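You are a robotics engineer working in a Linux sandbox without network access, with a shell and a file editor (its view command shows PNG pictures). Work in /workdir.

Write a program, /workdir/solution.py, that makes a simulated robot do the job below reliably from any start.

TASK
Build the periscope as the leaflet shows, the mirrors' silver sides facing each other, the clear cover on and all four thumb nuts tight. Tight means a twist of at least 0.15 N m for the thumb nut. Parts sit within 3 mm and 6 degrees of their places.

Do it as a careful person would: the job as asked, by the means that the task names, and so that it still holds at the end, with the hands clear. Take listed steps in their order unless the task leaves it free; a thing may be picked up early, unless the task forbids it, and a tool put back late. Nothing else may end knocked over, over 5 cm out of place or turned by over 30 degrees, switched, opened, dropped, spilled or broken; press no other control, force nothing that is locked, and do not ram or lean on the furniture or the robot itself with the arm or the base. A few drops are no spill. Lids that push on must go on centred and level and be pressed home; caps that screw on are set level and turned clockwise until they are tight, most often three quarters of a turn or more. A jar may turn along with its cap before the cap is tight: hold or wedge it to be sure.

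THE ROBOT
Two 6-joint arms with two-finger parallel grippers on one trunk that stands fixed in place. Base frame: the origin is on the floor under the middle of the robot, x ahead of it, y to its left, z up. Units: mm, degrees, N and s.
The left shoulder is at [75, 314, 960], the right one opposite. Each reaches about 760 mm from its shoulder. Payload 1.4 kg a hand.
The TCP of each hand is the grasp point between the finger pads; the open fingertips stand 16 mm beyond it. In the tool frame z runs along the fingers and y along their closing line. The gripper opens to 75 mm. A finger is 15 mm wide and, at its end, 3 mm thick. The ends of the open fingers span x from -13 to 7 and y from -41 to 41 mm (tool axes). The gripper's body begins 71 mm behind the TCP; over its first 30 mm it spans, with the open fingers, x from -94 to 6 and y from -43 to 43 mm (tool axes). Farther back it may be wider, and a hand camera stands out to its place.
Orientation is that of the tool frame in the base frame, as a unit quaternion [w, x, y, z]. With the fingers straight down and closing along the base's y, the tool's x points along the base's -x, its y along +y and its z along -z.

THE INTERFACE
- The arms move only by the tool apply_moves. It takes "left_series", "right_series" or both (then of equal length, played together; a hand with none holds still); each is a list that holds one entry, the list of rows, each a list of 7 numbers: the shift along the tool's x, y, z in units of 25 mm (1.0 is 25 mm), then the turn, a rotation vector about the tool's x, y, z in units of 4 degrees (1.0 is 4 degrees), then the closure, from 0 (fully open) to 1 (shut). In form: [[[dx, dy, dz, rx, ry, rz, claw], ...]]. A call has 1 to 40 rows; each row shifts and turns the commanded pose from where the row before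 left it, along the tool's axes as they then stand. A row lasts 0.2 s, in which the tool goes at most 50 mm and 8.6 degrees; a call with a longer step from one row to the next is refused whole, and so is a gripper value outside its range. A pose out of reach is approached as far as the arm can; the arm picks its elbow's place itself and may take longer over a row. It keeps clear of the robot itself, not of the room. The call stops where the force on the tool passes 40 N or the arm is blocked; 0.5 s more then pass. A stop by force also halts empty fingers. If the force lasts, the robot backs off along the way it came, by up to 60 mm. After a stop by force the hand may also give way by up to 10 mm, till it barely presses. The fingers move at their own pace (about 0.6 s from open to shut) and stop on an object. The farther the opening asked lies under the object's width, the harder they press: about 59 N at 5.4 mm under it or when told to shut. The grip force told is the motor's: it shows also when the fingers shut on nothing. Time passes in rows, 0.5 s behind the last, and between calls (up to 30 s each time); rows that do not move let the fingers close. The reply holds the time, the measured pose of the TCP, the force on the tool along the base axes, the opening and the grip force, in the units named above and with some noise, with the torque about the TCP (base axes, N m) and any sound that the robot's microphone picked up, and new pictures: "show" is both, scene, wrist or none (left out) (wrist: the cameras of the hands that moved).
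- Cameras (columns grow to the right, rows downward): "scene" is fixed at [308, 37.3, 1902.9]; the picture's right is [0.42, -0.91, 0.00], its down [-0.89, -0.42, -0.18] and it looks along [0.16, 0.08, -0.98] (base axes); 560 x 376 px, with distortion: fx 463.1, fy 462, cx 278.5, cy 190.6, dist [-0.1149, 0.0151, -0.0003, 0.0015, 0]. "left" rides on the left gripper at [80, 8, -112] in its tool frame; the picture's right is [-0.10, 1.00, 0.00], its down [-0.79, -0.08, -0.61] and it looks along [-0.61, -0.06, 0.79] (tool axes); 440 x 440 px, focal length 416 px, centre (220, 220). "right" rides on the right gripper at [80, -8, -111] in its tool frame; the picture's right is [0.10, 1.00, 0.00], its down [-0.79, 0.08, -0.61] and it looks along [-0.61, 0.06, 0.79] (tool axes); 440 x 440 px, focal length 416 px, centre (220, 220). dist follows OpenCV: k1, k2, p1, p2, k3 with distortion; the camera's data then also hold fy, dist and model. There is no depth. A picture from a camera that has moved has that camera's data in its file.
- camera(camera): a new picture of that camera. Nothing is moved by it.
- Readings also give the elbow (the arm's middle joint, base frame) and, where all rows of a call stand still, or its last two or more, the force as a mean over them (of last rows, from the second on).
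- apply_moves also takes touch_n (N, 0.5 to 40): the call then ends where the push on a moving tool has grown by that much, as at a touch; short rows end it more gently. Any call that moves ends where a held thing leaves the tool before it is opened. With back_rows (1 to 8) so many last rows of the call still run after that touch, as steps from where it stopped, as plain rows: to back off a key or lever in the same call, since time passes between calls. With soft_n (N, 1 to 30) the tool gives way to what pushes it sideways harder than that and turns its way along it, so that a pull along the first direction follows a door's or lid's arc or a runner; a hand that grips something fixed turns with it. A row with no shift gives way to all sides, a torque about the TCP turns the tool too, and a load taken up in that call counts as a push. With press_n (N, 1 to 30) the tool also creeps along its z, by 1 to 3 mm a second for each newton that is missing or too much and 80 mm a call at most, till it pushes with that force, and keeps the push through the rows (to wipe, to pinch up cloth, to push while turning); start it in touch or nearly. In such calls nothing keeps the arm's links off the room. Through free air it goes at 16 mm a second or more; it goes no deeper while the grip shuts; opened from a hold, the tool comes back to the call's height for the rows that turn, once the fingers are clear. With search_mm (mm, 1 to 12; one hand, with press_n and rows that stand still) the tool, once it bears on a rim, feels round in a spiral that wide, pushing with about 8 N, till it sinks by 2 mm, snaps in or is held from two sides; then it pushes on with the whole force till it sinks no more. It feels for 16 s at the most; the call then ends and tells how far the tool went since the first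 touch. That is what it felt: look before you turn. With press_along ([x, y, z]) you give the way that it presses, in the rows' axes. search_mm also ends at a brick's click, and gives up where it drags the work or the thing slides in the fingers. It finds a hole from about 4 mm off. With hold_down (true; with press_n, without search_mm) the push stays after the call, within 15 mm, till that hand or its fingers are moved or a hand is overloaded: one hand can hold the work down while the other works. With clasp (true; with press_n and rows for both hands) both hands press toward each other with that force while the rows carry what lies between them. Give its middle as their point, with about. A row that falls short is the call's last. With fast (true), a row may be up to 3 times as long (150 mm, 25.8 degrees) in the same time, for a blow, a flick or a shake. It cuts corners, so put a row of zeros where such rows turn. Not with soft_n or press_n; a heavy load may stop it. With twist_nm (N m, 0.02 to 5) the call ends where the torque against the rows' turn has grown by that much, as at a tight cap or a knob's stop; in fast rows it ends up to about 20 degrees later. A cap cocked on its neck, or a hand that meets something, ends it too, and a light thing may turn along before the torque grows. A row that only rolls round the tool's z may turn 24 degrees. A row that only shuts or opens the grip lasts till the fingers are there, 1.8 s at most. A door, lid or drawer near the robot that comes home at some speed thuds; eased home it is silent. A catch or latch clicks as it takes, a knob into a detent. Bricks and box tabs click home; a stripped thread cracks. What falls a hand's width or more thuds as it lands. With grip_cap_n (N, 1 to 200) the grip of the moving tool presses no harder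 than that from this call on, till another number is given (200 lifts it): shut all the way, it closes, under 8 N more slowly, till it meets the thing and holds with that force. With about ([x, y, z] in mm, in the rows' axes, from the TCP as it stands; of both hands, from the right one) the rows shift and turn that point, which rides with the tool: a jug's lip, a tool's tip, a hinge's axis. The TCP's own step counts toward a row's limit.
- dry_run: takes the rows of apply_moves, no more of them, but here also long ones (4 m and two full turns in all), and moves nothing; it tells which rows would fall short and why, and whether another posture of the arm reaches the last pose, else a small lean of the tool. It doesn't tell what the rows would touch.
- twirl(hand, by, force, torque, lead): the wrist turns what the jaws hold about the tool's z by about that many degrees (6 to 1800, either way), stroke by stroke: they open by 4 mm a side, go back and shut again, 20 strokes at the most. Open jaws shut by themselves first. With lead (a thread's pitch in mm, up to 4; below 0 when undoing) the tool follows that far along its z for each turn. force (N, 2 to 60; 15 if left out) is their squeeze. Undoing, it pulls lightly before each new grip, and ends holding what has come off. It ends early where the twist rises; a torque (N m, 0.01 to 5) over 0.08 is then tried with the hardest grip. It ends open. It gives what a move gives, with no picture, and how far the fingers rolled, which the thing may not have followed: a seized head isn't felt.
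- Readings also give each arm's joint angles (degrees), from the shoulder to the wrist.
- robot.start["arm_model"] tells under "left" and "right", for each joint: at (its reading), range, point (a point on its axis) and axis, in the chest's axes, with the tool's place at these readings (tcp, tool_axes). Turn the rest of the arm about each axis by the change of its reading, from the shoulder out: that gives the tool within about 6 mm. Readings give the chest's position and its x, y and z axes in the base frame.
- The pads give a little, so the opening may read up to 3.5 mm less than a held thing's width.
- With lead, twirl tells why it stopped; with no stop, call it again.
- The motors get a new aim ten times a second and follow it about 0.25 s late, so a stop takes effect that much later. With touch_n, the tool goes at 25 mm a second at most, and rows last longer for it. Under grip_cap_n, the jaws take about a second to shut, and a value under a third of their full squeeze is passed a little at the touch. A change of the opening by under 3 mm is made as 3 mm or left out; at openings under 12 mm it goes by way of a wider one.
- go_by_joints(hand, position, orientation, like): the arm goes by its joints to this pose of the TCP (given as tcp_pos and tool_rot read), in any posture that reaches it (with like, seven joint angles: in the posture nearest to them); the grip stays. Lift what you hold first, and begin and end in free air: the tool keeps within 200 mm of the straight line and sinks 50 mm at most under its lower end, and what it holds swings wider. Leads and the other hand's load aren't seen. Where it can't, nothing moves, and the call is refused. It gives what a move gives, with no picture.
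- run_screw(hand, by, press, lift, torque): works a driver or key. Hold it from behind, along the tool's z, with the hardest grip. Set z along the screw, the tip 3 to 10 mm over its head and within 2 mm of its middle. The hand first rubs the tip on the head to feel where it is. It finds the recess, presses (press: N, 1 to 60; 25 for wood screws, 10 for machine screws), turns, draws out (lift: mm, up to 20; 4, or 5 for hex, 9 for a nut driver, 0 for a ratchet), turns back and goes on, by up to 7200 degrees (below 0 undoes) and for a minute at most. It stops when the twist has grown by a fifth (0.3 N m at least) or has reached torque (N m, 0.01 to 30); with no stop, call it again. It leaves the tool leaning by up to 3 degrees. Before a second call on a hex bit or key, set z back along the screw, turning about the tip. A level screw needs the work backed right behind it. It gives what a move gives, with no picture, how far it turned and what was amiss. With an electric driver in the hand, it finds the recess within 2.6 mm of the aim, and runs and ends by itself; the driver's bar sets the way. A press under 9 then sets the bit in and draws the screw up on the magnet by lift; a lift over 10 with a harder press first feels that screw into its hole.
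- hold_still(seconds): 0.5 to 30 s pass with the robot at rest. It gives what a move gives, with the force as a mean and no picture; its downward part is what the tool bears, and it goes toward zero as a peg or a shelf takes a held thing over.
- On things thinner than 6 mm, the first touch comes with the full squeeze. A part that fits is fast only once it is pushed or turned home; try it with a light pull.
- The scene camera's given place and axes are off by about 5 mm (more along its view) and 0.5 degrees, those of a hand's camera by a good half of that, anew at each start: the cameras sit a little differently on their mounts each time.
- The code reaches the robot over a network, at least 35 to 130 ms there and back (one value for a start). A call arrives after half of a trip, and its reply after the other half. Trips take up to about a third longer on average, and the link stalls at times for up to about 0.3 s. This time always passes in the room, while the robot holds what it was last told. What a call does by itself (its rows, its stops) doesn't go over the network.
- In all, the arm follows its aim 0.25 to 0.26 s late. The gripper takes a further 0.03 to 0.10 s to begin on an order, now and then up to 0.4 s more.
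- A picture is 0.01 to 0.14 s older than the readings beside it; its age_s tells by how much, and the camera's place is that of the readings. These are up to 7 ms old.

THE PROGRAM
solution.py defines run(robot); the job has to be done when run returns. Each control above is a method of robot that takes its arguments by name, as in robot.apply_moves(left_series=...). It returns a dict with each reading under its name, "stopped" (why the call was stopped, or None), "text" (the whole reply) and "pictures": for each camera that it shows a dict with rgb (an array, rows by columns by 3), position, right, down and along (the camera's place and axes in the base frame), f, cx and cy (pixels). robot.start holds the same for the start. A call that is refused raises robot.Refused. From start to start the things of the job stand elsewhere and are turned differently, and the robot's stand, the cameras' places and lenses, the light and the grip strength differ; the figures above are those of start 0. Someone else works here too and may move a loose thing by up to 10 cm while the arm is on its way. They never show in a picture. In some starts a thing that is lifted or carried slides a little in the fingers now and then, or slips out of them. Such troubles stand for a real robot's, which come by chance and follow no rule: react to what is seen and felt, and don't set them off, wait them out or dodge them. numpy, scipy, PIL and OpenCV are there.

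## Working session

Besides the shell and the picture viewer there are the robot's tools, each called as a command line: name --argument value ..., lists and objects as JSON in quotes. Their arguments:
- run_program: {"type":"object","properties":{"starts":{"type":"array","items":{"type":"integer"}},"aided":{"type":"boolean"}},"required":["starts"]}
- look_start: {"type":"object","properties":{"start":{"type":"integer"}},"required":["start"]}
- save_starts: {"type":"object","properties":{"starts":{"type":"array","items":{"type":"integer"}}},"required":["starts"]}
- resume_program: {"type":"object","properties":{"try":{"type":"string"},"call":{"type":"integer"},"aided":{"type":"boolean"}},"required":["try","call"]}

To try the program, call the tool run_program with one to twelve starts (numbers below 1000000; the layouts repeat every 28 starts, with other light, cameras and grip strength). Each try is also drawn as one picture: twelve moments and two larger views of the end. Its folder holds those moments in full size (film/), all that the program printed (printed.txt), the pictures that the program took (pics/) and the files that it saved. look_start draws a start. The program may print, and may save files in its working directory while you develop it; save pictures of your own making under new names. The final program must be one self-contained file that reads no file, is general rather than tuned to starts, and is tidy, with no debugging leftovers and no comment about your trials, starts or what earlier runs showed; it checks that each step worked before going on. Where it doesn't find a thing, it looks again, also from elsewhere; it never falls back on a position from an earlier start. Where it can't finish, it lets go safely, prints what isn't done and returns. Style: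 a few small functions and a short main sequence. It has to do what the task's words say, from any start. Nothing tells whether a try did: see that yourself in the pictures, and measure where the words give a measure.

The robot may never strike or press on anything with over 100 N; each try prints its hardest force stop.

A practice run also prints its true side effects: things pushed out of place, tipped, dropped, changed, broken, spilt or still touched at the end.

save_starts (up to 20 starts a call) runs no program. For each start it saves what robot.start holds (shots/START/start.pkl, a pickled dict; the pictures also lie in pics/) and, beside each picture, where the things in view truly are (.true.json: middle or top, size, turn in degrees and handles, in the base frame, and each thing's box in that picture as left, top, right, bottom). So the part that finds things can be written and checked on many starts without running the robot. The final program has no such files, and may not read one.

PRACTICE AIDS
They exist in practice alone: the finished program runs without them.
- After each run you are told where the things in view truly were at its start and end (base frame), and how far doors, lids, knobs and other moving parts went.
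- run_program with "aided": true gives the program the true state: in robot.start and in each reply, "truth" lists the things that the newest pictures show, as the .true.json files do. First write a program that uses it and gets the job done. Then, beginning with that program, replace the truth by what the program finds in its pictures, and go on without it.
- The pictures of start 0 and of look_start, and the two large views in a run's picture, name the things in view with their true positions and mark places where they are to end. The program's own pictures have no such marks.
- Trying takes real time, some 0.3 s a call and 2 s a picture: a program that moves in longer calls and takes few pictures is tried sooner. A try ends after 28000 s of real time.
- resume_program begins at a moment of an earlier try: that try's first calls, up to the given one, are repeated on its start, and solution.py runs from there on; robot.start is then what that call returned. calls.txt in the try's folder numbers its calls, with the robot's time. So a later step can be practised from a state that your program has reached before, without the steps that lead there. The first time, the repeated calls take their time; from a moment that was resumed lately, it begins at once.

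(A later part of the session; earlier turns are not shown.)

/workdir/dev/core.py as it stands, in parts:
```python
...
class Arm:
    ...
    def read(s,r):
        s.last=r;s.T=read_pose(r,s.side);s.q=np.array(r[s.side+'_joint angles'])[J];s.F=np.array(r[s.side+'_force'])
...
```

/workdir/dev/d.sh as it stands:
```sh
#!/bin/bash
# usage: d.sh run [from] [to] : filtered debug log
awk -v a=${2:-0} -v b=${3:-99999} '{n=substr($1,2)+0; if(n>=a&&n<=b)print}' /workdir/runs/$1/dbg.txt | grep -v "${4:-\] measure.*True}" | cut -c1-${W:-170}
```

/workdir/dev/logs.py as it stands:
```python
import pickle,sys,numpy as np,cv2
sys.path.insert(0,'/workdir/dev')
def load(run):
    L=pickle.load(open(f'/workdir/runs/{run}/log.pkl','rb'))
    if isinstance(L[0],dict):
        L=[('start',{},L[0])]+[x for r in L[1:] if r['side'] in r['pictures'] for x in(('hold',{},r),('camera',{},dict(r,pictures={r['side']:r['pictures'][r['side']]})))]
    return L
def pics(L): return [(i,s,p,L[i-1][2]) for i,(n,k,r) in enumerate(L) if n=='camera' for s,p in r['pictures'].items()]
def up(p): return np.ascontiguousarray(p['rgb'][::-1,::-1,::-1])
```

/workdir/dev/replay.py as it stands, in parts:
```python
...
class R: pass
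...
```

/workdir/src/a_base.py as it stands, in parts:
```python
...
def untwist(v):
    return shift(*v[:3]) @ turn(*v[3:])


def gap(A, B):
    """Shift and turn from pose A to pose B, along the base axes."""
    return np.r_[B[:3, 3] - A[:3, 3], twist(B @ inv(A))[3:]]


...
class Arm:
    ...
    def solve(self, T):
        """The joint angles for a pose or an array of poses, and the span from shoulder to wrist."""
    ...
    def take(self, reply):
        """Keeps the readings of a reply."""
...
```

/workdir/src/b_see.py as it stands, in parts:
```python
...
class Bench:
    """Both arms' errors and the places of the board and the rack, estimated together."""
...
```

run_program --starts '[0,1,2,3,4,7,9,10,14,21,23,26]'

```text
start 0: the program ran to its end; ended at 1203 s after 846 calls; force stops 0; side effects: none; picture: runs/016_start0/film.png
truly, at the start (base frame, mm): grooved periscope board middle [558.0, 157.0, 782.0], turned -163.0 degrees; long wall middle [653.0, 388.0, 776.0], turned -90.0 degrees; long wall middle [601.0, 388.0, 776.0], turned -90.0 degrees; end wall middle [549.0, 440.0, 776.0], turned -90.0 degrees; end wall middle [549.0, 336.0, 776.0], turned -90.0 degrees; window pane middle [497.0, 440.0, 776.0], turned -90.0 degrees; window pane middle [497.0, 336.0, 776.0], turned -90.0 degrees; red-backed mirror middle [445.0, 440.0, 776.0], turned -90.0 degrees; red-backed mirror middle [445.0, 336.0, 776.0], turned -90.0 degrees; periscope cover middle [550.0, -156.0, 768.0], turned 0.0 degrees; thumb nut middle [575.0, -285.0, 761.0], turned -111.0 degrees; thumb nut middle [743.0, -276.0, 749.0], turned -9.0 degrees; thumb nut middle [496.0, -309.0, 751.0], turned 102.0 degrees; thumb nut middle [646.0, -262.0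, 761.0], turned -90.0 degrees; wall rack middle [549.0, 388.0, 748.0], turned -90.0 degrees; cover board middle [550.0, -192.0, 746.0], turned -90.0 degrees
truly, at the end (base frame, mm): grooved periscope board middle [439.0, 67.0, 782.0], turned 73.0 degrees; long wall middle [390.0, 40.0, 777.0], turned 73.0 degrees; long wall middle [488.0, 93.0, 777.0], turned 73.0 degrees; end wall middle [408.0, -33.0, 777.0], turned -17.0 degrees; end wall middle [470.0, 166.0, 777.0], turned -17.0 degrees; window pane middle [455.0, -12.0, 777.0], turned 73.0 degrees; window pane middle [422.0, 145.0, 777.0], turned 73.0 degrees; red-backed mirror middle [419.0, 4.0, 777.0], turned 118.0 degrees; red-backed mirror middle [459.0, 129.0, 777.0], turned -62.0 degrees; periscope cover middle [438.0, 68.0, 828.0], turned -107.0 degrees; thumb nut middle [427.0, 195.0, 820.0], turned -131.0 degrees; thumb nut middle [743.0, -276.0, 749.0], turned -9.0 degrees; thumb nut middle [496.0, -309.0, 751.0], turned 102.0 degrees; thumb nut middle [646.0, -262.0, 761.0], turned -90.0 degrees; wall rack middle [522.0, 390.0, 748.0], turned -95.0 degrees
fit_nut: the board has moved
fit_nut: the board has moved
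fit_nut: the board has moved
fit_nut: the board is not where the arm can work on it
fit_nut: the nut is not on its stud
Not done: thumb nut 1; thumb nut 2; thumb nut 3; thumb nut 4

start 1: the program ran to its end; ended at 1632 s after 1198 calls; force stops 0; side effects: ps nut1 on the floor; ps nut3 on the floor; picture: runs/016_start1/film.png
truly, at the start (base frame, mm): grooved periscope board middle [552.0, 76.0, 782.0], turned -56.0 degrees; long wall middle [603.0, 338.0, 776.0], turned -90.0 degrees; long wall middle [551.0, 338.0, 776.0], turned -90.0 degrees; end wall middle [499.0, 390.0, 776.0], turned -90.0 degrees; end wall middle [499.0, 286.0, 776.0], turned -90.0 degrees; window pane middle [447.0, 390.0, 776.0], turned -90.0 degrees; window pane middle [447.0, 286.0, 776.0], turned -90.0 degrees; red-backed mirror middle [395.0, 390.0, 776.0], turned -90.0 degrees; red-backed mirror middle [395.0, 286.0, 776.0], turned -90.0 degrees; periscope cover middle [500.0, -206.0, 768.0], turned 0.0 degrees; thumb nut middle [482.0, -382.0, 749.0], turned -111.0 degrees; thumb nut middle [395.0, -380.0, 753.0], turned 0.0 degrees; thumb nut middle [531.0, -394.0, 749.0], turned -143.0 degrees; thumb nut middle [610.0, -366.0, 753.0], turned 2.0 degrees; cover board middle [500.0, -242.0, 746.0], turned -90.0 degrees; wall rack middle [499.0, 338.0, 748.0], turned -90.0 degrees
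truly, at the end (base frame, mm): grooved periscope board middle [398.0, -9.0, 782.0], turned -27.0 degrees; long wall middle [416.0, -62.0, 778.0], turned 153.0 degrees; long wall middle [380.0, 44.0, 777.0], turned 153.0 degrees; end wall middle [491.0, -56.0, 777.0], turned -117.0 degrees; end wall middle [305.0, 39.0, 777.0], turned -117.0 degrees; window pane middle [478.0, -6.0, 777.0], turned 153.0 degrees; window pane middle [318.0, -12.0, 777.0], turned 153.0 degrees; red-backed mirror middle [457.0, -39.0, 777.0], turned -162.0 degrees; red-backed mirror middle [339.0, 21.0, 777.0], turned 18.0 degrees; periscope cover middle [398.0, -10.0, 829.0], turned 153.0 degrees; thumb nut middle [482.0, -107.0, 820.0], turned -35.0 degrees; thumb nut middle [-1667.0, 603.0, 13.0], turned 148.0 degrees; wall rack middle [481.0, 347.0, 748.0], turned -94.0 degrees
fit_nut: the right hand lost what it carried
fit_nut: the grip missed the nut
fit_nut: the nut is not on its stud
fit_nut: the nut is not on its stud
fit_nut: the grip missed the nut
fit_nut: the nut is not on its stud
Not done: thumb nut 2; thumb nut 3; thumb nut 4

start 2: the program ran to its end; ended at 707 s after 589 calls; force stops 0; side effects: none; picture: runs/016_start2/film.png
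truly, at the start (base frame, mm): grooved periscope board middle [597.0, 52.0, 782.0], turned -93.0 degrees; long wall middle [603.0, 338.0, 776.0], turned -90.0 degrees; long wall middle [551.0, 338.0, 776.0], turned -90.0 degrees; end wall middle [499.0, 390.0, 776.0], turned -90.0 degrees; window pane middle [447.0, 390.0, 776.0], turned -90.0 degrees; window pane middle [447.0, 286.0, 776.0], turned -90.0 degrees; red-backed mirror middle [395.0, 390.0, 776.0], turned -90.0 degrees; red-backed mirror middle [395.0, 286.0, 776.0], turned -90.0 degrees; periscope cover middle [503.0, -215.0, 768.0], turned -1.0 degrees; thumb nut middle [373.0, -318.0, 761.0], turned 112.0 degrees; thumb nut middle [446.0, -348.0, 761.0], turned 88.0 degrees; thumb nut middle [629.0, -402.0, 749.0], turned -119.0 degrees; thumb nut middle [578.0, -398.0, 749.0], turned -42.0 degrees; cover board middle [503.0, -251.0, 746.0], turned -91.0 degrees; wall rack middle [499.0, 338.0, 748.0], turned -90.0 degrees
truly, at the end (base frame, mm): grooved periscope board middle [458.0, 71.0, 782.0], turned -123.0 degrees; long wall middle [603.0, 338.0, 776.0], turned -90.0 degrees; long wall middle [551.0, 338.0, 776.0], turned -90.0 degrees; end wall middle [515.0, 158.0, 777.0], turned 147.0 degrees; end wall middle [498.0, 284.0, 776.0], turned -90.0 degrees; window pane middle [447.0, 390.0, 776.0], turned -90.0 degrees; window pane middle [447.0, 286.0, 776.0], turned -90.0 degrees; red-backed mirror middle [395.0, 390.0, 776.0], turned -90.0 degrees; red-backed mirror middle [395.0, 286.0, 776.0], turned -90.0 degrees; periscope cover middle [503.0, -215.0, 768.0], turned -1.0 degrees; thumb nut middle [446.0, -348.0, 761.0], turned 88.0 degrees; thumb nut middle [629.0, -402.0,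 749.0], turned -119.0 degrees; thumb nut middle [578.0, -398.0, 749.0], turned -42.0 degrees; wall rack middle [499.0, 338.0, 748.0], turned -90.0 degrees; cover board middle [503.0, -251.0, 746.0], turned -91.0 degrees
set_part: the end wall does not go into its groove
set_part: the end wall does not go into its groove
set_part: the end wall does not go into its groove
set_part: the end wall does not go into its groove
set_part: the end wall does not go into its groove
Not done: the end wall in groove 2; the long wall in groove 3; the long wall in groove 4; the rack in its place; the pane in groove 5; the pane in groove 6; the mirror in groove 7; the mirror in groove 8; the cover; thumb nut 1; thumb nut 2; thumb nut 3; thumb nut 4

start 3: the program ran to its end; ended at 275 s after 209 calls; force stops 0; side effects: none; picture: runs/016_start3/film.png
truly, at the start (base frame, mm): grooved periscope board middle [503.0, -124.0, 782.0], turned 89.0 degrees; long wall middle [503.0, 188.0, 776.0], turned -90.0 degrees; long wall middle [451.0, 188.0, 776.0], turned -90.0 degrees; end wall middle [399.0, 240.0, 776.0], turned -90.0 degrees; end wall middle [399.0, 136.0, 776.0], turned -90.0 degrees; window pane middle [347.0, 240.0, 776.0], turned -90.0 degrees; window pane middle [347.0, 136.0, 776.0], turned -90.0 degrees; red-backed mirror middle [295.0, 240.0, 776.0], turned -90.0 degrees; red-backed mirror middle [295.0, 136.0, 776.0], turned -90.0 degrees; periscope cover middle [400.0, -356.0, 768.0], turned 0.0 degrees; thumb nut middle [321.0, -475.0, 761.0], turned -157.0 degrees; thumb nut middle [376.0, -521.0, 753.0], turned 6.0 degrees; thumb nut middle [432.0, -462.0, 761.0], turned -90.0 degrees; thumb nut middle [496.0, -462.0, 761.0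], turned -90.0 degrees; cover board middle [400.0, -392.0, 746.0], turned -90.0 degrees; wall rack middle [399.0, 188.0, 748.0], turned -90.0 degrees
truly, at the end (base frame, mm): grooved periscope board middle [503.0, -124.0, 782.0], turned 89.0 degrees; long wall middle [503.0, 188.0, 776.0], turned -90.0 degrees; long wall middle [451.0, 188.0, 776.0], turned -90.0 degrees; end wall middle [399.0, 240.0, 776.0], turned -90.0 degrees; end wall middle [399.0, 136.0, 776.0], turned -90.0 degrees; window pane middle [347.0, 240.0, 776.0], turned -90.0 degrees; window pane middle [347.0, 136.0, 776.0], turned -90.0 degrees; red-backed mirror middle [295.0, 240.0, 776.0], turned -90.0 degrees; red-backed mirror middle [295.0, 136.0, 776.0], turned -90.0 degrees; periscope cover middle [400.0, -356.0, 768.0], turned 0.0 degrees; thumb nut middle [321.0, -475.0, 761.0], turned -157.0 degrees; thumb nut middle [376.0, -521.0, 753.0], turned 6.0 degrees; thumb nut middle [432.0, -462.0, 761.0], turned -90.0 degrees; thumb nut middle [496.0, -462.0, 761.0], turned -90.0 degrees; cover board middle [400.0, -392.0, 746.0], turned -90.0 degrees; wall rack middle [399.0, 188.0, 748.0], turned -90.0 degrees
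survey: the board is not to be seen
survey: the board is not to be seen
survey: the board is not to be seen
survey: the board is not to be seen
survey: the board is not to be seen
Not done: finding the things; the end wall in groove 1; the end wall in groove 2; the long wall in groove 3; the long wall in groove 4; the rack in its place; the pane in groove 5; the pane in groove 6; the mirror in groove 7; the mirror in groove 8; the cover; thumb nut 1; thumb nut 2; thumb nut 3; thumb nut 4

start 4: the program ran to its end; ended at 210 s after 149 calls; force stops 0; side effects: none; picture: runs/016_start4/film.png
truly, at the start (base frame, mm): grooved periscope board middle [504.0, -125.0, 782.0], turned 89.0 degrees; long wall middle [503.0, 188.0, 776.0], turned -90.0 degrees; long wall middle [451.0, 188.0, 776.0], turned -90.0 degrees; end wall middle [399.0, 240.0, 776.0], turned -90.0 degrees; end wall middle [399.0, 136.0, 776.0], turned -90.0 degrees; window pane middle [347.0, 240.0, 776.0], turned -90.0 degrees; window pane middle [347.0, 136.0, 776.0], turned -90.0 degrees; red-backed mirror middle [295.0, 240.0, 776.0], turned -90.0 degrees; red-backed mirror middle [295.0, 136.0, 776.0], turned -90.0 degrees; periscope cover middle [321.0, -280.0, 767.0], turned 73.0 degrees; thumb nut middle [352.0, -491.0, 761.0], turned 42.0 degrees; thumb nut middle [402.0, -491.0, 761.0], turned 38.0 degrees; thumb nut middle [455.0, -471.0, 761.0], turned 88.0 degrees; thumb nut middle [496.0, -462.0, 761.0], turned -90.0 degrees; cover board middle [400.0, -392.0, 746.0], turned -90.0 degrees; wall rack middle [399.0, 188.0, 748.0], turned -90.0 degrees
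truly, at the end (base frame, mm): grooved periscope board middle [504.0, -125.0, 782.0], turned 89.0 degrees; long wall middle [503.0, 188.0, 776.0], turned -90.0 degrees; long wall middle [451.0, 188.0, 776.0], turned -90.0 degrees; end wall middle [399.0, 240.0, 776.0], turned -90.0 degrees; end wall middle [399.0, 136.0, 776.0], turned -90.0 degrees; window pane middle [347.0, 240.0, 776.0], turned -90.0 degrees; window pane middle [347.0, 136.0, 776.0], turned -90.0 degrees; red-backed mirror middle [295.0, 240.0, 776.0], turned -90.0 degrees; red-backed mirror middle [295.0, 136.0, 776.0], turned -90.0 degrees; periscope cover middle [321.0, -280.0, 767.0], turned 73.0 degrees; thumb nut middle [352.0, -491.0, 761.0], turned 42.0 degrees; thumb nut middle [402.0, -491.0, 761.0], turned 38.0 degrees; thumb nut middle [455.0, -471.0, 761.0], turned 88.0 degrees; thumb nut middle [496.0, -462.0, 761.0], turned -90.0 degrees; cover board middle [400.0, -392.0, 746.0], turned -90.0 degrees; wall rack middle [399.0, 188.0, 748.0], turned -90.0 degrees
survey: the left arm was stopped on its way
survey: the left arm was stopped on its way
survey: the left arm was stopped on its way
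survey: the left arm was stopped on its way
survey: the left arm was stopped on its way
Not done: finding the things; the end wall in groove 1; the end wall in groove 2; the long wall in groove 3; the long wall in groove 4; the rack in its place; the pane in groove 5; the pane in groove 6; the mirror in groove 7; the mirror in groove 8; the cover; thumb nut 1; thumb nut 2; thumb nut 3; thumb nut 4

start 7: the program ran to its end; ended at 2304 s after 1314 calls; force stops 0; side effects: none; picture: runs/016_start7/film.png
truly, at the start (base frame, mm): grooved periscope board middle [503.0, 10.0, 782.0], turned 96.0 degrees; long wall middle [553.0, 288.0, 776.0], turned -90.0 degrees; long wall middle [501.0, 288.0, 776.0], turned -90.0 degrees; end wall middle [449.0, 340.0, 776.0], turned -90.0 degrees; end wall middle [449.0, 236.0, 776.0], turned -90.0 degrees; window pane middle [397.0, 340.0, 776.0], turned -90.0 degrees; window pane middle [397.0, 236.0, 776.0], turned -90.0 degrees; red-backed mirror middle [345.0, 340.0, 776.0], turned -90.0 degrees; red-backed mirror middle [345.0, 236.0, 776.0], turned -90.0 degrees; periscope cover middle [421.0, -241.0, 768.0], turned 6.0 degrees; thumb nut middle [428.0, -395.0, 749.0], turned -129.0 degrees; thumb nut middle [418.0, -346.0, 761.0], turned -143.0 degrees; thumb nut middle [360.0, -357.0, 761.0], turned -173.0 degrees; thumb nut middle [323.0, -414.0, 753.0], turned 8.0 degrees; cover board middle [425.0, -277.0, 746.0], turned -84.0 degrees; wall rack middle [449.0, 288.0, 748.0], turned -90.0 degrees
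truly, at the end (base frame, mm): grooved periscope board middle [314.0, -19.0, 782.0], turned 128.0 degrees; long wall middle [320.0, 36.0, 777.0], turned 128.0 degrees; long wall middle [307.0, -74.0, 777.0], turned -52.0 degrees; end wall middle [376.0, -100.0, 777.0], turned -142.0 degrees; end wall middle [250.0, 63.0, 777.0], turned -142.0 degrees; window pane middle [387.0, -51.0, 777.0], turned -52.0 degrees; window pane middle [240.0, 13.0, 777.0], turned 128.0 degrees; red-backed mirror middle [354.0, -72.0, 777.0], turned 173.0 degrees; red-backed mirror middle [273.0, 33.0, 777.0], turned -7.0 degrees; periscope cover middle [317.0, -23.0, 841.0], turned 128.0 degrees; thumb nut middle [423.0, -397.0, 749.0], turned -128.0 degrees; thumb nut middle [479.0, -343.0, 761.0], turned -140.0 degrees; thumb nut middle [348.0, -143.0, 820.0], turned 131.0 degrees; thumb nut middle [426.0, -83.0, 820.0], turned -117.0 degrees; wall rack middle [449.0, 288.0, 748.0], turned -90.0 degrees; cover board middle [425.0, -277.0, 746.0], turned -84.0 degrees
set_part: the grip missed
fit_nut: the board has moved
fit_nut: the nut does not go onto its stud
fit_nut: the nut does not go onto its stud
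fit_nut: the nut does not go onto its stud
fit_nut: the nut does not go onto its stud
fit_nut: the nut does not go onto its stud
Not done: thumb nut 3; thumb nut 4

start 9: the program ran to its end; ended at 1825 s after 1270 calls; force stops 0; side effects: ps nut1 on the floor; picture: runs/016_start9/film.png
truly, at the start (base frame, mm): grooved periscope board middle [590.0, 11.0, 782.0], turned -118.0 degrees; long wall middle [653.0, 288.0, 776.0], turned -90.0 degrees; long wall middle [601.0, 288.0, 776.0], turned -90.0 degrees; end wall middle [549.0, 340.0, 776.0], turned -90.0 degrees; end wall middle [549.0, 236.0, 776.0], turned -90.0 degrees; window pane middle [497.0, 340.0, 776.0], turned -90.0 degrees; window pane middle [497.0, 236.0, 776.0], turned -90.0 degrees; red-backed mirror middle [445.0, 340.0, 776.0], turned -90.0 degrees; red-backed mirror middle [445.0, 236.0, 776.0], turned -90.0 degrees; periscope cover middle [574.0, -235.0, 768.0], turned 2.0 degrees; thumb nut middle [420.0, -397.0, 753.0], turned 116.0 degrees; thumb nut middle [617.0, -410.0, 749.0], turned -72.0 degrees; thumb nut middle [526.0, -435.0, 749.0], turned 28.0 degrees; thumb nut middle [675.0, -353.0, 761.0], turned 20.0 degrees; wall rack middle [549.0, 288.0, 748.0], turned -90.0 degrees; cover board middle [576.0, -271.0, 746.0], turned -88.0 degrees
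truly, at the end (base frame, mm): grooved periscope board middle [443.0, 58.0, 782.0], turned -151.0 degrees; long wall middle [497.0, 43.0, 777.0], turned 29.0 degrees; long wall middle [389.0, 73.0, 777.0], turned -151.0 degrees; end wall middle [534.0, 109.0, 777.0], turned 119.0 degrees; end wall middle [352.0, 8.0, 777.0], turned 119.0 degrees; window pane middle [486.0, 127.0, 777.0], turned -151.0 degrees; window pane middle [400.0, -10.0, 777.0], turned -151.0 degrees; red-backed mirror middle [501.0, 90.0, 777.0], turned -106.0 degrees; red-backed mirror middle [385.0, 26.0, 777.0], turned 74.0 degrees; periscope cover middle [443.0, 56.0, 830.0], turned 29.0 degrees; thumb nut middle [363.0, -43.0, 820.0], turned 132.0 degrees; thumb nut middle [481.0, -190.0, 761.0], turned -148.0 degrees; thumb nut middle [486.0, -275.0, 761.0], turned 132.0 degrees
set_part: the end wall does not go into its groove
fit_nut: the board has moved
fit_nut: the board is not where the arm can work on it
fit_nut: the board is not where the arm can work on it
fit_nut: the board is not where the arm can work on it
fit_nut: the board is not where the arm can work on it
fit_nut: the board is not where the arm can work on it
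Not done: thumb nut 2; thumb nut 3; thumb nut 4

start 10: the program ran to its end; ended at 692 s after 534 calls; force stops 0; side effects: none; picture: runs/016_start10/film.png
truly, at the start (base frame, mm): grooved periscope board middle [582.0, -55.0, 782.0], turned 4.0 degrees; long wall middle [651.0, 290.0, 776.0], turned -90.0 degrees; long wall middle [599.0, 290.0, 776.0], turned -90.0 degrees; end wall middle [547.0, 341.0, 776.0], turned -90.0 degrees; end wall middle [548.0, 237.0, 776.0], turned -90.0 degrees; window pane middle [495.0, 341.0, 776.0], turned -90.0 degrees; window pane middle [496.0, 237.0, 776.0], turned -90.0 degrees; red-backed mirror middle [443.0, 341.0, 776.0], turned -90.0 degrees; red-backed mirror middle [444.0, 237.0, 776.0], turned -90.0 degrees; periscope cover middle [513.0, -233.0, 768.0], turned -5.0 degrees; thumb nut middle [458.0, -384.0, 761.0], turned -60.0 degrees; thumb nut middle [520.0, -394.0, 761.0], turned 163.0 degrees; thumb nut middle [566.0, -350.0, 761.0], turned -9.0 degrees; thumb nut middle [402.0, -340.0, 752.0], turned -61.0 degrees; cover board middle [551.0, -302.0, 746.0], turned -93.0 degrees; wall rack middle [547.0, 289.0, 748.0], turned -90.0 degrees
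truly, at the end (base frame, mm): grooved periscope board middle [444.0, 50.0, 782.0], turned 28.0 degrees; long wall middle [497.0, 34.0, 777.0], turned -152.0 degrees; long wall middle [391.0, 66.0, 777.0], turned -152.0 degrees; end wall middle [536.0, 99.0, 777.0], turned 117.0 degrees; end wall middle [352.0, 1.0, 777.0], turned 118.0 degrees; window pane middle [411.0, 344.0, 775.0], turned -86.0 degrees; window pane middle [410.0, 239.0, 776.0], turned -86.0 degrees; red-backed mirror middle [352.0, 337.0, 775.0], turned -86.0 degrees; red-backed mirror middle [358.0, 235.0, 776.0], turned -86.0 degrees; periscope cover middle [513.0, -233.0, 768.0], turned -5.0 degrees; thumb nut middle [458.0, -384.0, 761.0], turned -60.0 degrees; thumb nut middle [520.0, -394.0, 761.0], turned 163.0 degrees; thumb nut middle [566.0, -350.0, 761.0], turned -9.0 degrees; thumb nut middle [402.0, -340.0, 752.0], turned -61.0 degrees; wall rack middle [463.0, 293.0, 749.0], turned -86.0 degrees
put_rack_back: the rack is not where the arm can work on it
put_rack_back: the rack is not where the arm can work on it
put_rack_back: the rack is not where the arm can work on it
put_rack_back: the rack is not where the arm can work on it
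put_rack_back: the rack is not where the arm can work on it
Not done: the rack in its place; the pane in groove 5; the pane in groove 6; the mirror in groove 7; the mirror in groove 8; the cover; thumb nut 1; thumb nut 2; thumb nut 3; thumb nut 4

start 14: the program ran to its end; ended at 642 s after 484 calls; force stops 0; side effects: none; picture: runs/016_start14/film.png
truly, at the start (base frame, mm): grooved periscope board middle [583.0, -65.0, 782.0], turned -180.0 degrees; long wall middle [653.0, 288.0, 776.0], turned -90.0 degrees; long wall middle [601.0, 288.0, 776.0], turned -90.0 degrees; end wall middle [549.0, 340.0, 776.0], turned -90.0 degrees; end wall middle [549.0, 236.0, 776.0], turned -90.0 degrees; window pane middle [497.0, 340.0, 776.0], turned -90.0 degrees; window pane middle [497.0, 236.0, 776.0], turned -90.0 degrees; red-backed mirror middle [445.0, 340.0, 776.0], turned -90.0 degrees; red-backed mirror middle [445.0, 236.0, 776.0], turned -90.0 degrees; periscope cover middle [589.0, -261.0, 768.0], turned -3.0 degrees; thumb nut middle [471.0, -358.0, 761.0], turned -109.0 degrees; thumb nut middle [413.0, -411.0, 749.0], turned -13.0 degrees; thumb nut middle [535.0, -411.0, 749.0], turned -122.0 degrees; thumb nut middle [628.0, -411.0, 749.0], turned -80.0 degrees; cover board middle [550.0, -292.0, 746.0], turned -90.0 degrees; wall rack middle [549.0, 288.0, 748.0], turned -90.0 degrees
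truly, at the end (base frame, mm): grooved periscope board middle [446.0, 48.0, 782.0], turned -149.0 degrees; long wall middle [500.0, 35.0, 777.0], turned 31.0 degrees; long wall middle [392.0, 61.0, 777.0], turned -149.0 degrees; end wall middle [536.0, 101.0, 777.0], turned 121.0 degrees; end wall middle [357.0, -4.0, 777.0], turned 121.0 degrees; window pane middle [421.0, 337.0, 776.0], turned -87.0 degrees; window pane middle [423.0, 233.0, 776.0], turned -87.0 degrees; red-backed mirror middle [366.0, 331.0, 776.0], turned -87.0 degrees; red-backed mirror middle [372.0, 230.0, 776.0], turned -87.0 degrees; periscope cover middle [589.0, -261.0, 768.0], turned -3.0 degrees; thumb nut middle [471.0, -358.0, 761.0], turned -109.0 degrees; thumb nut middle [413.0, -411.0, 749.0], turned -13.0 degrees; thumb nut middle [535.0, -411.0, 749.0], turned -122.0 degrees; thumb nut middle [628.0, -411.0, 749.0], turned -80.0 degrees; wall rack middle [476.0, 287.0, 748.0], turned -87.0 degrees
set_part: the end wall does not go into its groove
set_part: the end wall does not go into its groove
put_rack_back: the rack could not be brought into reach
put_rack_back: the rack could not be brought into reach
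put_rack_back: the rack could not be brought into reach
put_rack_back: the rack could not be brought into reach
put_rack_back: the rack could not be brought into reach
Not done: the rack in its place; the pane in groove 5; the pane in groove 6; the mirror in groove 7; the mirror in groove 8; the cover; thumb nut 1; thumb nut 2; thumb nut 3; thumb nut 4

start 21: the program ran to its end; ended at 1076 s after 753 calls; force stops 0; side effects: none; picture: runs/016_start21/film.png
truly, at the start (base frame, mm): grooved periscope board middle [550.0, -65.0, 782.0], turned 84.0 degrees; long wall middle [553.0, 238.0, 776.0], turned -90.0 degrees; long wall middle [501.0, 238.0, 776.0], turned -90.0 degrees; end wall middle [449.0, 290.0, 776.0], turned -90.0 degrees; end wall middle [449.0, 186.0, 776.0], turned -90.0 degrees; window pane middle [397.0, 290.0, 776.0], turned -90.0 degrees; window pane middle [397.0, 186.0, 776.0], turned -90.0 degrees; red-backed mirror middle [345.0, 290.0, 776.0], turned -90.0 degrees; red-backed mirror middle [345.0, 186.0, 776.0], turned -90.0 degrees; periscope cover middle [348.0, -249.0, 768.0], turned -105.0 degrees; thumb nut middle [472.0, -461.0, 749.0], turned 84.0 degrees; thumb nut middle [347.0, -438.0, 761.0], turned -46.0 degrees; thumb nut middle [560.0, -470.0, 749.0], turned 166.0 degrees; thumb nut middle [526.0, -417.0, 761.0], turned -177.0 degrees; cover board middle [450.0, -342.0, 746.0], turned -90.0 degrees; wall rack middle [449.0, 238.0, 748.0], turned -90.0 degrees
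truly, at the end (base frame, mm): grooved periscope board middle [334.0, -13.0, 782.0], turned 136.0 degrees; long wall middle [336.0, -69.0, 777.0], turned 136.0 degrees; long wall middle [333.0, 42.0, 777.0], turned 136.0 degrees; end wall middle [259.0, 59.0, 777.0], turned 46.0 degrees; end wall middle [409.0, -86.0, 777.0], turned 46.0 degrees; window pane middle [257.0, 7.0, 777.0], turned 136.0 degrees; window pane middle [412.0, -34.0, 777.0], turned 136.0 degrees; red-backed mirror middle [287.0, 32.0, 777.0], turned 1.0 degrees; red-backed mirror middle [382.0, -59.0, 777.0], turned -179.0 degrees; periscope cover middle [332.0, -13.0, 828.0], turned 136.0 degrees; thumb nut middle [472.0, -461.0, 749.0], turned 84.0 degrees; thumb nut middle [214.0, 34.0, 820.0], turned 151.0 degrees; thumb nut middle [560.0, -470.0, 749.0], turned 166.0 degrees; thumb nut middle [526.0, -417.0, 761.0], turned -177.0 degrees; cover board middle [450.0, -342.0, 746.0], turned -90.0 degrees; wall rack middle [449.0, 238.0, 748.0], turned -90.0 degrees
set_part: the end wall does not stand well
set_part: the end wall does not stand well
fit_nut: the board has moved
fit_nut: the board has moved
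fit_nut: the board is not where the arm can work on it
fit_nut: the left arm was stopped on its way
fit_nut: the nut is not on its stud
Not done: thumb nut 1; thumb nut 2; thumb nut 3; thumb nut 4

start 23: the program ran to its end; ended at 2067 s after 1375 calls; force stops 0; side effects: none; picture: runs/016_start23/film.png
truly, at the start (base frame, mm): grooved periscope board middle [494.0, 48.0, 782.0], turned 105.0 degrees; long wall middle [603.0, 338.0, 776.0], turned -90.0 degrees; long wall middle [551.0, 338.0, 776.0], turned -90.0 degrees; end wall middle [499.0, 390.0, 776.0], turned -90.0 degrees; end wall middle [499.0, 286.0, 776.0], turned -90.0 degrees; window pane middle [447.0, 390.0, 776.0], turned -90.0 degrees; window pane middle [447.0, 286.0, 776.0], turned -90.0 degrees; red-backed mirror middle [395.0, 390.0, 776.0], turned -90.0 degrees; red-backed mirror middle [395.0, 286.0, 776.0], turned -90.0 degrees; periscope cover middle [500.0, -206.0, 768.0], turned 0.0 degrees; thumb nut middle [373.0, -361.0, 749.0], turned 131.0 degrees; thumb nut middle [438.0, -332.0, 761.0], turned 153.0 degrees; thumb nut middle [500.0, -366.0, 753.0], turned 3.0 degrees; thumb nut middle [577.0, -304.0, 761.0], turned 46.0 degrees; wall rack middle [499.0, 338.0, 748.0], turned -90.0 degrees; cover board middle [500.0, -242.0, 746.0], turned -90.0 degrees
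truly, at the end (base frame, mm): grooved periscope board middle [449.0, 71.0, 782.0], turned 74.0 degrees; long wall middle [401.0, 43.0, 777.0], turned 74.0 degrees; long wall middle [497.0, 98.0, 777.0], turned 74.0 degrees; end wall middle [421.0, -28.0, 777.0], turned 164.0 degrees; end wall middle [477.0, 171.0, 777.0], turned 164.0 degrees; window pane middle [467.0, -7.0, 777.0], turned 74.0 degrees; window pane middle [430.0, 149.0, 777.0], turned 74.0 degrees; red-backed mirror middle [431.0, 7.0, 777.0], turned 119.0 degrees; red-backed mirror middle [466.0, 135.0, 777.0], turned -61.0 degrees; periscope cover middle [448.0, 65.0, 845.0], turned 74.0 degrees; thumb nut middle [464.0, -57.0, 819.0], turned 65.0 degrees; thumb nut middle [369.0, -31.0, 820.0], turned 44.0 degrees; thumb nut middle [500.0, -366.0, 753.0], turned 3.0 degrees; thumb nut middle [577.0, -304.0, 761.0], turned 46.0 degrees; wall rack middle [498.0, 348.0, 748.0], turned -95.0 degrees; cover board middle [500.0, -242.0, 746.0], turned -90.0 degrees
set_part: the end wall does not go into its groove
set_part: the end wall does not go into its groove
set_part: the end wall does not go into its groove
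set_part: the end wall does not go into its groove
set_part: the grip missed
fit_nut: the grip missed
fit_nut: the board is not where the arm can work on it
fit_nut: the board is not where the arm can work on it
fit_nut: the board is not where the arm can work on it
fit_nut: the board is not where the arm can work on it
fit_nut: the board is not where the arm can work on it
Not done: thumb nut 3; thumb nut 4

start 26: the program ran to its end; ended at 531 s after 400 calls; force stops 0; side effects: none; picture: runs/016_start26/film.png
truly, at the start (base frame, mm): grooved periscope board middle [563.0, -25.0, 782.0], turned 53.0 degrees; long wall middle [653.0, 238.0, 776.0], turned -90.0 degrees; long wall middle [601.0, 238.0, 776.0], turned -90.0 degrees; end wall middle [549.0, 290.0, 776.0], turned -90.0 degrees; end wall middle [549.0, 186.0, 776.0], turned -90.0 degrees; window pane middle [497.0, 290.0, 776.0], turned -90.0 degrees; window pane middle [497.0, 186.0, 776.0], turned -90.0 degrees; red-backed mirror middle [445.0, 290.0, 776.0], turned -90.0 degrees; red-backed mirror middle [445.0, 186.0, 776.0], turned -90.0 degrees; periscope cover middle [496.0, -265.0, 768.0], turned 1.0 degrees; thumb nut middle [414.0, -424.0, 761.0], turned -146.0 degrees; thumb nut middle [517.0, -442.0, 761.0], turned -176.0 degrees; thumb nut middle [560.0, -382.0, 761.0], turned 89.0 degrees; thumb nut middle [622.0, -454.0, 753.0], turned 7.0 degrees; cover board middle [523.0, -343.0, 746.0], turned -82.0 degrees; wall rack middle [549.0, 238.0, 748.0], turned -90.0 degrees
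truly, at the end (base frame, mm): grooved periscope board middle [426.0, 28.0, 782.0], turned 17.0 degrees; long wall middle [475.0, 2.0, 777.0], turned 17.0 degrees; long wall middle [377.0, 54.0, 777.0], turned 17.0 degrees; end wall middle [526.0, 58.0, 777.0], turned 106.0 degrees; window pane middle [455.0, 290.0, 776.0], turned -87.0 degrees; window pane middle [457.0, 187.0, 776.0], turned -87.0 degrees; red-backed mirror middle [399.0, 285.0, 776.0], turned -86.0 degrees; red-backed mirror middle [404.0, 183.0, 776.0], turned -87.0 degrees; periscope cover middle [496.0, -265.0, 768.0], turned 1.0 degrees; thumb nut middle [414.0, -424.0, 761.0], turned -146.0 degrees; thumb nut middle [517.0, -442.0, 761.0], turned -176.0 degrees; thumb nut middle [560.0, -382.0, 761.0], turned 89.0 degrees; thumb nut middle [622.0, -454.0, 753.0], turned 7.0 degrees; cover board middle [523.0, -343.0, 746.0], turned -82.0 degrees; wall rack middle [506.0, 240.0, 748.0], turned -87.0 degrees
put_rack_back: the rack could not be brought into reach
put_rack_back: the rack could not be brought into reach
put_rack_back: the rack could not be brought into reach
put_rack_back: the rack could not be brought into reach
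put_rack_back: the rack could not be brought into reach
Not done: the rack in its place; the pane in groove 5; the pane in groove 6; the mirror in groove 7; the mirror in groove 8; the cover; thumb nut 1; thumb nut 2; thumb nut 3; thumb nut 4
```

```bash
cd /workdir; for s in 0 7 23; do grep TIME runs/016_start$s/dbg.txt | tail -1; done; W=150 dev/d.sh 016_start2 60 215 | grep -v "   estimate" | head -48
```

```text
[569] TIME 653.9 702.0 real 1163 cpu 26
[813] TIME 799.6 1277.2 real 2131 cpu 30
[1258] TIME 1543.6 1877.6 real 3293 cpu 42
[65] grasp l [-0.25  0.3   0.46 -0.13 -0.05  0.1 ] 16.4
[93] grasp l [ 0.02  0.52  0.09  0.14 -0.14 -0.17] 7.0
[104] in hand end wall [-1.17  0.07  0.28  0.01  0.36  0.05]
[111]   corner (6, 0, 2, 5) [-5.4   0.16  8.23  0.1   4.95  0.08] [ 0.2  0.1 10.7]
[112]   corner (6, 7, 2, 5) [-5.99  2.86  8.07 -1.06  5.18 -0.22] [ 3.4 -0.2 10.7]
[113]   corner (6, -7, 2, 5) [-5.28 -1.09  7.71  0.86  4.95  0.71] [ 1.2 -1.9 10.9]
[114]   corner (-4, 0, -3.5, 0) [-5.07  0.22  5.74 -0.13  2.34  0.24] [-3.5  0.9 14.9]
[116] insert False board 0
[125] in hand end wall [-1.57  0.05  0.7  -0.04 -1.21  0.04]
[130]   corner (6, 0, 2, 5) [-5.59  1.27  6.42  0.13  5.11 -0.17] [-0.3  0.4  0.3]
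[131]   corner (-4, 0, -3.5, 0) [ 1.06  1.46  0.68  0.33  0.61 -0.38] [-0.3  0.3  1.5]
[134] insert True board 0
[137] seating 0 [ 0.06 -0.02 -0.99  0.16 -0.06  0.14] 0.9454545454545454
[137] DONE the end wall in groove 1
[137] TIME 186.6 82.7 real 280 cpu 14
[152] grasp l [-0.1   0.43 -0.86 -0.04 -0.06 -0.09] 7.0
[163] in hand end wall [ 0.13  0.05  1.1  -0.09  0.4   0.04]
[170]   corner (6, 0, 2, 5) [ 6.23 -0.55  6.28 -0.1  -5.01  0.  ] [-1.3  1.1  5.7]
[171]   corner (-4, 0, -3.5, 0) [ 4.66  0.04  7.34  0.34 -1.75 -0.04] [ 0.3 -0.6 15.9]
[173] insert False board 1
[182] in hand end wall [ 0.22  0.07  0.93 -0.07  0.52  0.04]
[185]   corner (6, 0, 2, 5) [ 6.61 -0.41  8.72  0.08 -5.12  0.07] [ 0.2  1.4 10.8]
[186]   corner (6, 7, 2, 5) [ 8.9   2.1   7.9  -0.87 -5.65  0.55] [ 0.7 -1.6 10.1]
[187]   corner (-4, 0, -3.5, 0) [ 7.38 -0.13  8.    0.44 -2.36  0.12] [-3.6  2.7 21.1]
[189] insert False board 1
[198] in hand end wall [-0.86  0.02  1.82 -0.03 -1.62  0.01]
[202]   corner (6, 0, 2, 5) [ 6.37  0.02  7.39  0.19 -5.29 -0.21] [-1.7  1.1  7.4]
[203]   corner (-4, 0, -3.5, 0) [ 5.52  0.46  8.18  0.02 -2.34 -0.19] [-3.4  2.5 16.5]
[205] insert False board 1
[214] in hand end wall [-1.03 -0.01  1.83 -0.04 -1.68 -0.01]
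```

```bash
cd /workdir/dev; cat > q5.py <<'EOF'
import re,glob,sys,numpy as np
np.set_printoptions(precision=1,suppress=True,linewidth=200)
for f in sorted(glob.glob(f'/workdir/runs/{sys.argv[1]}_*/dbg.txt')):
    t=open(f).read();o=[]
    for m in re.finditer(r'in hand (end wall|long wall|pane|mirror) \[(.*?)\]\n(.*?)insert (True|False) (\w+) (\d)',t,re.S):
        c=[(np.array(a.split(),float),np.array(b.split(),float)) for a,b in re.findall(r'corner \(.*?\) \[(.*?)\] \[(.*?)\]',m[3])]
        if not c: continue
        o.append(f"{m[5][0]}{m[6]}{'+' if m[4]=='True' else 'X'}{len(c)-1} {c[0][0][2]:.1f}/{c[0][1][2]:.0f}"+(f" y{c[0][0][1]:.1f}>{c[-1][0][1]:.1f}" if m[4]=='True' else ''))
    print(f.split('/')[3][9:],' | '.join(o[:16]))
EOF
python q5.py 016
```

```text
0 b0+1 4.7/2 y-0.5>-0.4 | b1X1 5.6/6 | b1+1 3.0/0 y-0.2>-1.0 | b2+1 3.6/1 y0.1>-0.6 | b3+2 9.0/6 y-1.6>0.8 | b4X1 4.5/5 | b4+1 3.9/5 y-0.9>0.5 | b5+1 4.4/3 y0.2>-0.4 | b6+1 4.5/4 y-0.1>-0.4 | b7X1 5.0/7 | b7+1 2.7/1 y-1.0>0.1
1 b0X1 5.2/7 | b0X1 4.9/6 | b0+1 5.4/5 y-0.0>-0.7 | b1X1 5.4/4 | b1X1 5.0/5 | b1+1 3.0/1 y-0.8>-0.9 | b2+1 7.8/8 y-1.4>1.1 | b3+1 3.9/2 y0.4>-0.0 | b4+1 4.6/5 y0.7>-0.0 | b5+1 3.7/4 y-0.8>-0.1 | b6+1 4.2/6 y0.4>-1.3 | b7X1 4.5/5 | b7+1 3.2/1 y0.1>-0.5
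10 b0+1 5.3/1 y0.0>-0.2 | b1X1 5.5/9 | b1+1 6.3/1 y-1.0>-1.0 | b2+1 3.1/2 y0.2>-0.5 | b3+1 2.6/-0 y0.2>0.5
14 b0+1 4.7/4 y0.5>0.3 | b1X1 6.0/4 | b1X1 5.4/6 | b1X1 5.3/5 | r3+1 2.8/2 y0.3>1.1 | b1X1 5.5/7 | b1X1 4.8/3 | b1X5 8.7/12 | r3+1 7.0/3 y-1.0>-0.4 | b1X1 4.9/6 | b1+1 5.3/4 y-1.2>-1.4 | b2+1 2.4/1 y-0.6>-0.9 | b3+1 6.4/1 y0.7>0.0
2 b0X3 8.2/11 | b0+1 6.4/0 y1.3>1.5 | b1X1 6.3/6 | b1X2 8.7/11 | b1X1 7.4/7 | r3+1 5.4/6 y0.6>0.1 | b1X1 6.6/9 | b1X1 6.8/5 | b1X1 7.0/7 | r3+1 4.9/2 y-0.1>0.3 | b1X1 6.1/6 | b1X1 7.0/10 | b1X1 6.8/8 | r3+1 4.4/6 y-0.1>0.7 | b1X1 6.8/9 | b1X1 7.2/3
21 b0+1 4.4/10 y-0.3>0.5 | b0+1 2.8/4 y-0.3>0.9 | b0+1 3.6/2 y-0.0>0.6 | b1+1 5.1/6 y0.2>-0.1 | b2+1 2.1/0 y0.2>1.2 | b3+1 2.1/1 y0.2>0.3 | b4+1 5.3/0 y-0.8>-0.9 | b5X1 5.0/8 | b5+1 4.7/0 y-0.6>-0.9 | b6+1 5.6/5 y-0.6>-0.4 | b7+1 6.0/1 y0.2>-0.5
23 b0X1 5.0/8 | b0X1 4.8/5 | b0X1 4.7/6 | r2+1 5.4/2 y-0.1>-0.7 | b0X1 4.9/7 | b0X2 8.6/13 | b0X1 5.0/5 | r2+1 4.4/5 y0.2>-0.0 | b0X1 6.1/3 | b0X1 4.8/7 | b0X5 9.3/11 | r2+1 5.2/3 y-0.6>-0.8 | b0X1 5.0/10 | b0X1 4.5/9 | b0X1 5.3/4 | r2+1 4.9/5 y0.6>0.1
26 b0+4 8.7/10 y1.8>1.5 | b1X1 6.2/4 | b1X1 4.9/2 | b1+1 3.0/1 y-0.8>-0.7 | b2+1 3.5/1 y0.1>-0.1 | b3+1 3.2/1 y0.4>0.0
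3 
4 
7 b0X1 4.9/6 | b0X1 4.7/4 | b0+1 5.3/4 y0.2>-0.3 | b1+1 5.3/3 y-0.2>0.9 | b2+1 2.6/0 y0.5>-0.4 | b3+1 4.3/3 y0.5>0.6 | b4+1 4.4/0 y1.2>-0.3 | b5+1 3.4/3 y-0.1>0.3 | b6+1 4.8/4 y0.3>0.4 | b7+1 5.0/5 y0.5>0.1
9 b0X1 4.8/6 | b0+1 4.5/7 y0.2>0.2 | b1X1 5.6/4 | b1X1 5.3/4 | b1X1 5.7/6 | r3+1 5.1/3 y0.1>-0.7 | b1+1 5.6/1 y0.7>0.2 | b2+1 3.5/2 y-0.2>-0.4 | b3+1 6.2/0 y0.9>0.7 | b4+1 4.6/3 y-0.1>0.7 | b5+1 3.6/2 y0.0>-0.1 | b6+4 9.1/6 y1.7>0.4 | b7X1 5.9/7 | b7+1 2.3/-1 y-1.2>-0.0
```

```bash
cd /workdir; grep -h "seating" runs/016_start21/dbg.txt | head -5; grep -h seating runs/016_*/dbg.txt | sed 's/.*seating . \[//; s/\]//' | awk '{z=$3<0?-$3:$3; r=$4<0?-$4:$4; p=$5<0?-$5:$5; if(z>1.5||r>2||p>2||$7<0.7) print}' ; for s in 7 23; do n=$(grep "grip missed" runs/016_start$s/dbg.txt | head -1 | tr -d '[' | cut -d']' -f1); echo "== $s $n"; awk -v n=$n '$1>=n-10 && $1<=n' runs/016_start$s/calls2.txt | cut -c1-140; W=130 dev/d.sh 016_start$s $((n-20)) $n xxx; done
```

```text
[123] seating 0 [-0.03 -0.03  3.52 -0.13 -1.23 -0.07] 0.9620253164556962
[161] seating 0 [ 0.14  0.35  4.19  0.3  -2.02 -0.19] 0.9493670886075949
[203] seating 0 [-0.09  0.12 -0.42 -0.27 -1.44  0.18] 0.9873417721518988
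[242] seating 1 [ 0.12 -0.02 -0.95  0.23 -0.28  0.01] 0.9724770642201835
[278] seating 2 [ 0.01  0.2  -0.35  0.03 -0.52 -0.05] 1.0
-0.03 -0.03  3.52 -0.13 -1.23 -0.07 0.9620253164556962
 0.14  0.35  4.19  0.3  -2.02 -0.19 0.9493670886075949
 0.01  0.09 -1.59  0.3   0.96 -0.2  1.0
-0.1   0.11  1.88 -0.34 -0.2   0.14 0.9882352941176471
== 7 72
62 90.4 apply_moves l {} [449.8, 11.8, 783.5] F [-0.4, 0.2, 1.2] M [0.0, 0.01, 0.02] op 21.8 0.0  
63 91.2 apply_moves l {} [449.0, 10.5, 780.4] F [-0.9, 1.3, 0.9] M [0.04, 0.03, 0.01] op 21.8 0.1  
64 91.9 apply_moves l {} [448.1, 10.3, 777.6] F [-1.6, 0.2, -0.9] M [0.05, -0.02, -0.02] op 21.8 0.0  
65 92.7 apply_moves l {} [450.5, 8.7, 780.5] F [-1.4, 1.5, -0.5] M [0.0, -0.04, 0.01] op 21.8 0.1  
66 93.6 apply_moves l {} [447.2, 10.0, 770.8] F [-4.7, 5.4, 1.6] M [-0.03, 0.01, -0.04] op 21.8 0.0  
67 94.4 apply_moves l {} [449.8, 8.2, 770.2] F [-4.3, 4.4, 1.2] M [0.0, -0.03, 0.01] op 21.8 0.1  
68 95.2 apply_moves l {} [450.2, 10.1, 769.0] F [0.6, -1.2, 0.7] M [0.03, 0.02, 0.01] op 21.8 0.2  
69 95.9 apply_moves l {} [446.9, 10.9, 766.3] F [-1.1, -0.4, 0.0] M [-0.03, 0.01, -0.01] op 21.8 0.1  
70 96.7 apply_moves l {} [447.2, 10.8, 766.5] F [-0.1, 1.3, -0.4] M [0.01, 0.0, 0.06] op 21.8 0.0  
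71 97.6 apply_moves l {'grip_cap_n': 200} [447.2, 10.7, 766.5] F [-1.4, 0.3, -0.7] M [0.04, -0.01, 0.03] op 21.8 0.0  
72 99.3 apply_moves l {} [448.4, 8.2, 868.0] F [-5.0, 4.7, 0.0] M [-0.05, -0.02, -0.03] op 21.8 0.0  
[53] DONE finding the things
[53] TIME 39.5 74.4 real 111 cpu 10
[53] route board 8 [499.8   13.48 -83.34] [ 429.8    33.48 -125.34]
[57] measure l board True [280, 298] [499.75  13.57 -83.39] d [-0.05  0.09 -0.05] local [-0.55 -0.78 -0.51 -0.2   0.17  0.04]
[60] measure l board True [210, 213] [499.73  13.62 -83.44] d [-0.02  0.05 -0.04] local [-0.66 -0.81 -0.1  -0.34  0.16  0.06]
[72] FAILED set_part (0,) the grip missed
== 23 634
624 783.8 apply_moves l {} [572.3, 344.2, 835.5] F [2.2, -0.2, 0.5] M [-0.05, 0.03, 0.0] op 44.5 0.1  
627 786.7 apply_moves l {} [568.2, 336.2, 823.2] F [6.1, 0.0, -1.5] M [0.0, 0.07, 0.0] op 29.6 0.2  
628 787.8 apply_moves l {} [571.1, 340.3, 811.8] F [-6.5, -0.6, 0.8] M [-0.01, 0.03, 0.01] op 29.6 0.0  
629 788.7 apply_moves l {} [570.7, 341.4, 809.2] F [-2.7, -0.2, 0.2] M [0.01, 0.03, 0.01] op 29.6 0.1  
630 789.7 apply_moves l {} [573.6, 341.2, 810.3] F [-6.6, -0.1, -0.1] M [0.01, -0.02, -0.02] op 29.6 0.0  
631 790.6 apply_moves l {} [567.6, 340.8, 807.3] F [6.0, 0.0, -2.0] M [-0.02, 0.04, -0.02] op 29.6 0.1  
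632 791.4 apply_moves l {} [569.0, 340.9, 809.4] F [6.2, 0.0, -1.0] M [0.0, 0.03, -0.01] op 29.6 0.1  
633 792.4 apply_moves l {'grip_cap_n': 200} [569.2, 341.0, 809.4] F [5.5, 0.2, -1.2] M [-0.03, 0.06, 0.02] op 29.6 0.2  
634 794.0 apply_moves l {} [573.6, 340.9, 912.6] F [-8.2, -0.5, -1.2] M [0.0, -0.06, -0.01] op 29.6 0.1  
[620] measure l rack True [393, 451] [481.71 342.82  -6.76] d [ 5.64 -4.94  1.27] local [-0.18  0.81 -0.4   0.27  0.08 -0.01]
[623] measure l rack True [128, 144] [483.71 343.42  -6.64] d [1.99 0.6  0.12] local [ 1.3   0.94  0.95  0.24 -0.04 -0.01]
[626] measure l rack True [148, 153] [484.29 343.66  -6.58] d [0.58 0.24 0.06] local [0.13 0.25 1.48 0.04 0.3  0.03]
[634] FAILED set_part (3,) the grip missed
```

```bash
cd /workdir/dev; cat > q6.py <<'EOF'
from replay import *
def show(run,side,a0,a1):
    L=load(run);r=R();r.start=L[0][2];b=Bench(r);a=getattr(b,side)
    a.take(L[a0-1][2]);cmd=a.reading;q0=a.q;qc0=a.q
    for n in range(a0,a1+1):
        nm,k,rep=L[n]
        if nm!='apply_moves': continue
        for row in k[side+'_series'][0]: cmd=cmd@untwist(np.array(row[:6])*np.repeat([25,4],3))
        a.take(rep);qc=a.solve(cmd)[0]
        print(n,'dcmd',qc-qc0,'dq',a.q-q0,'lag',qc-a.q,gap(a.reading,cmd)[:3].round(1));q0=a.q;qc0=qc
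show('016_start23','left',627,632);show('016_start7','left',61,70)
EOF
python q6.py
```

```text
Traceback (most recent call last):
  File "/workdir/dev/q6.py", line 11, in <module>
    show('016_start23','left',627,632);show('016_start7','left',61,70)
    ~~~~^^^^^^^^^^^^^^^^^^^^^^^^^^^^^^
  File "/workdir/dev/q6.py", line 4, in show
    a.take(L[a0-1][2]);cmd=a.reading;q0=a.q;qc0=a.q
    ~~~~~~^^^^^^^^^^^^
  File "/workdir/dev/prog.py", line 213, in take
    w, x, y, z = reply[self.side + "_tool_rot"]
                 ~~~~~^^^^^^^^^^^^^^^^^^^^^^^^^
KeyError: 'left_tool_rot'
```

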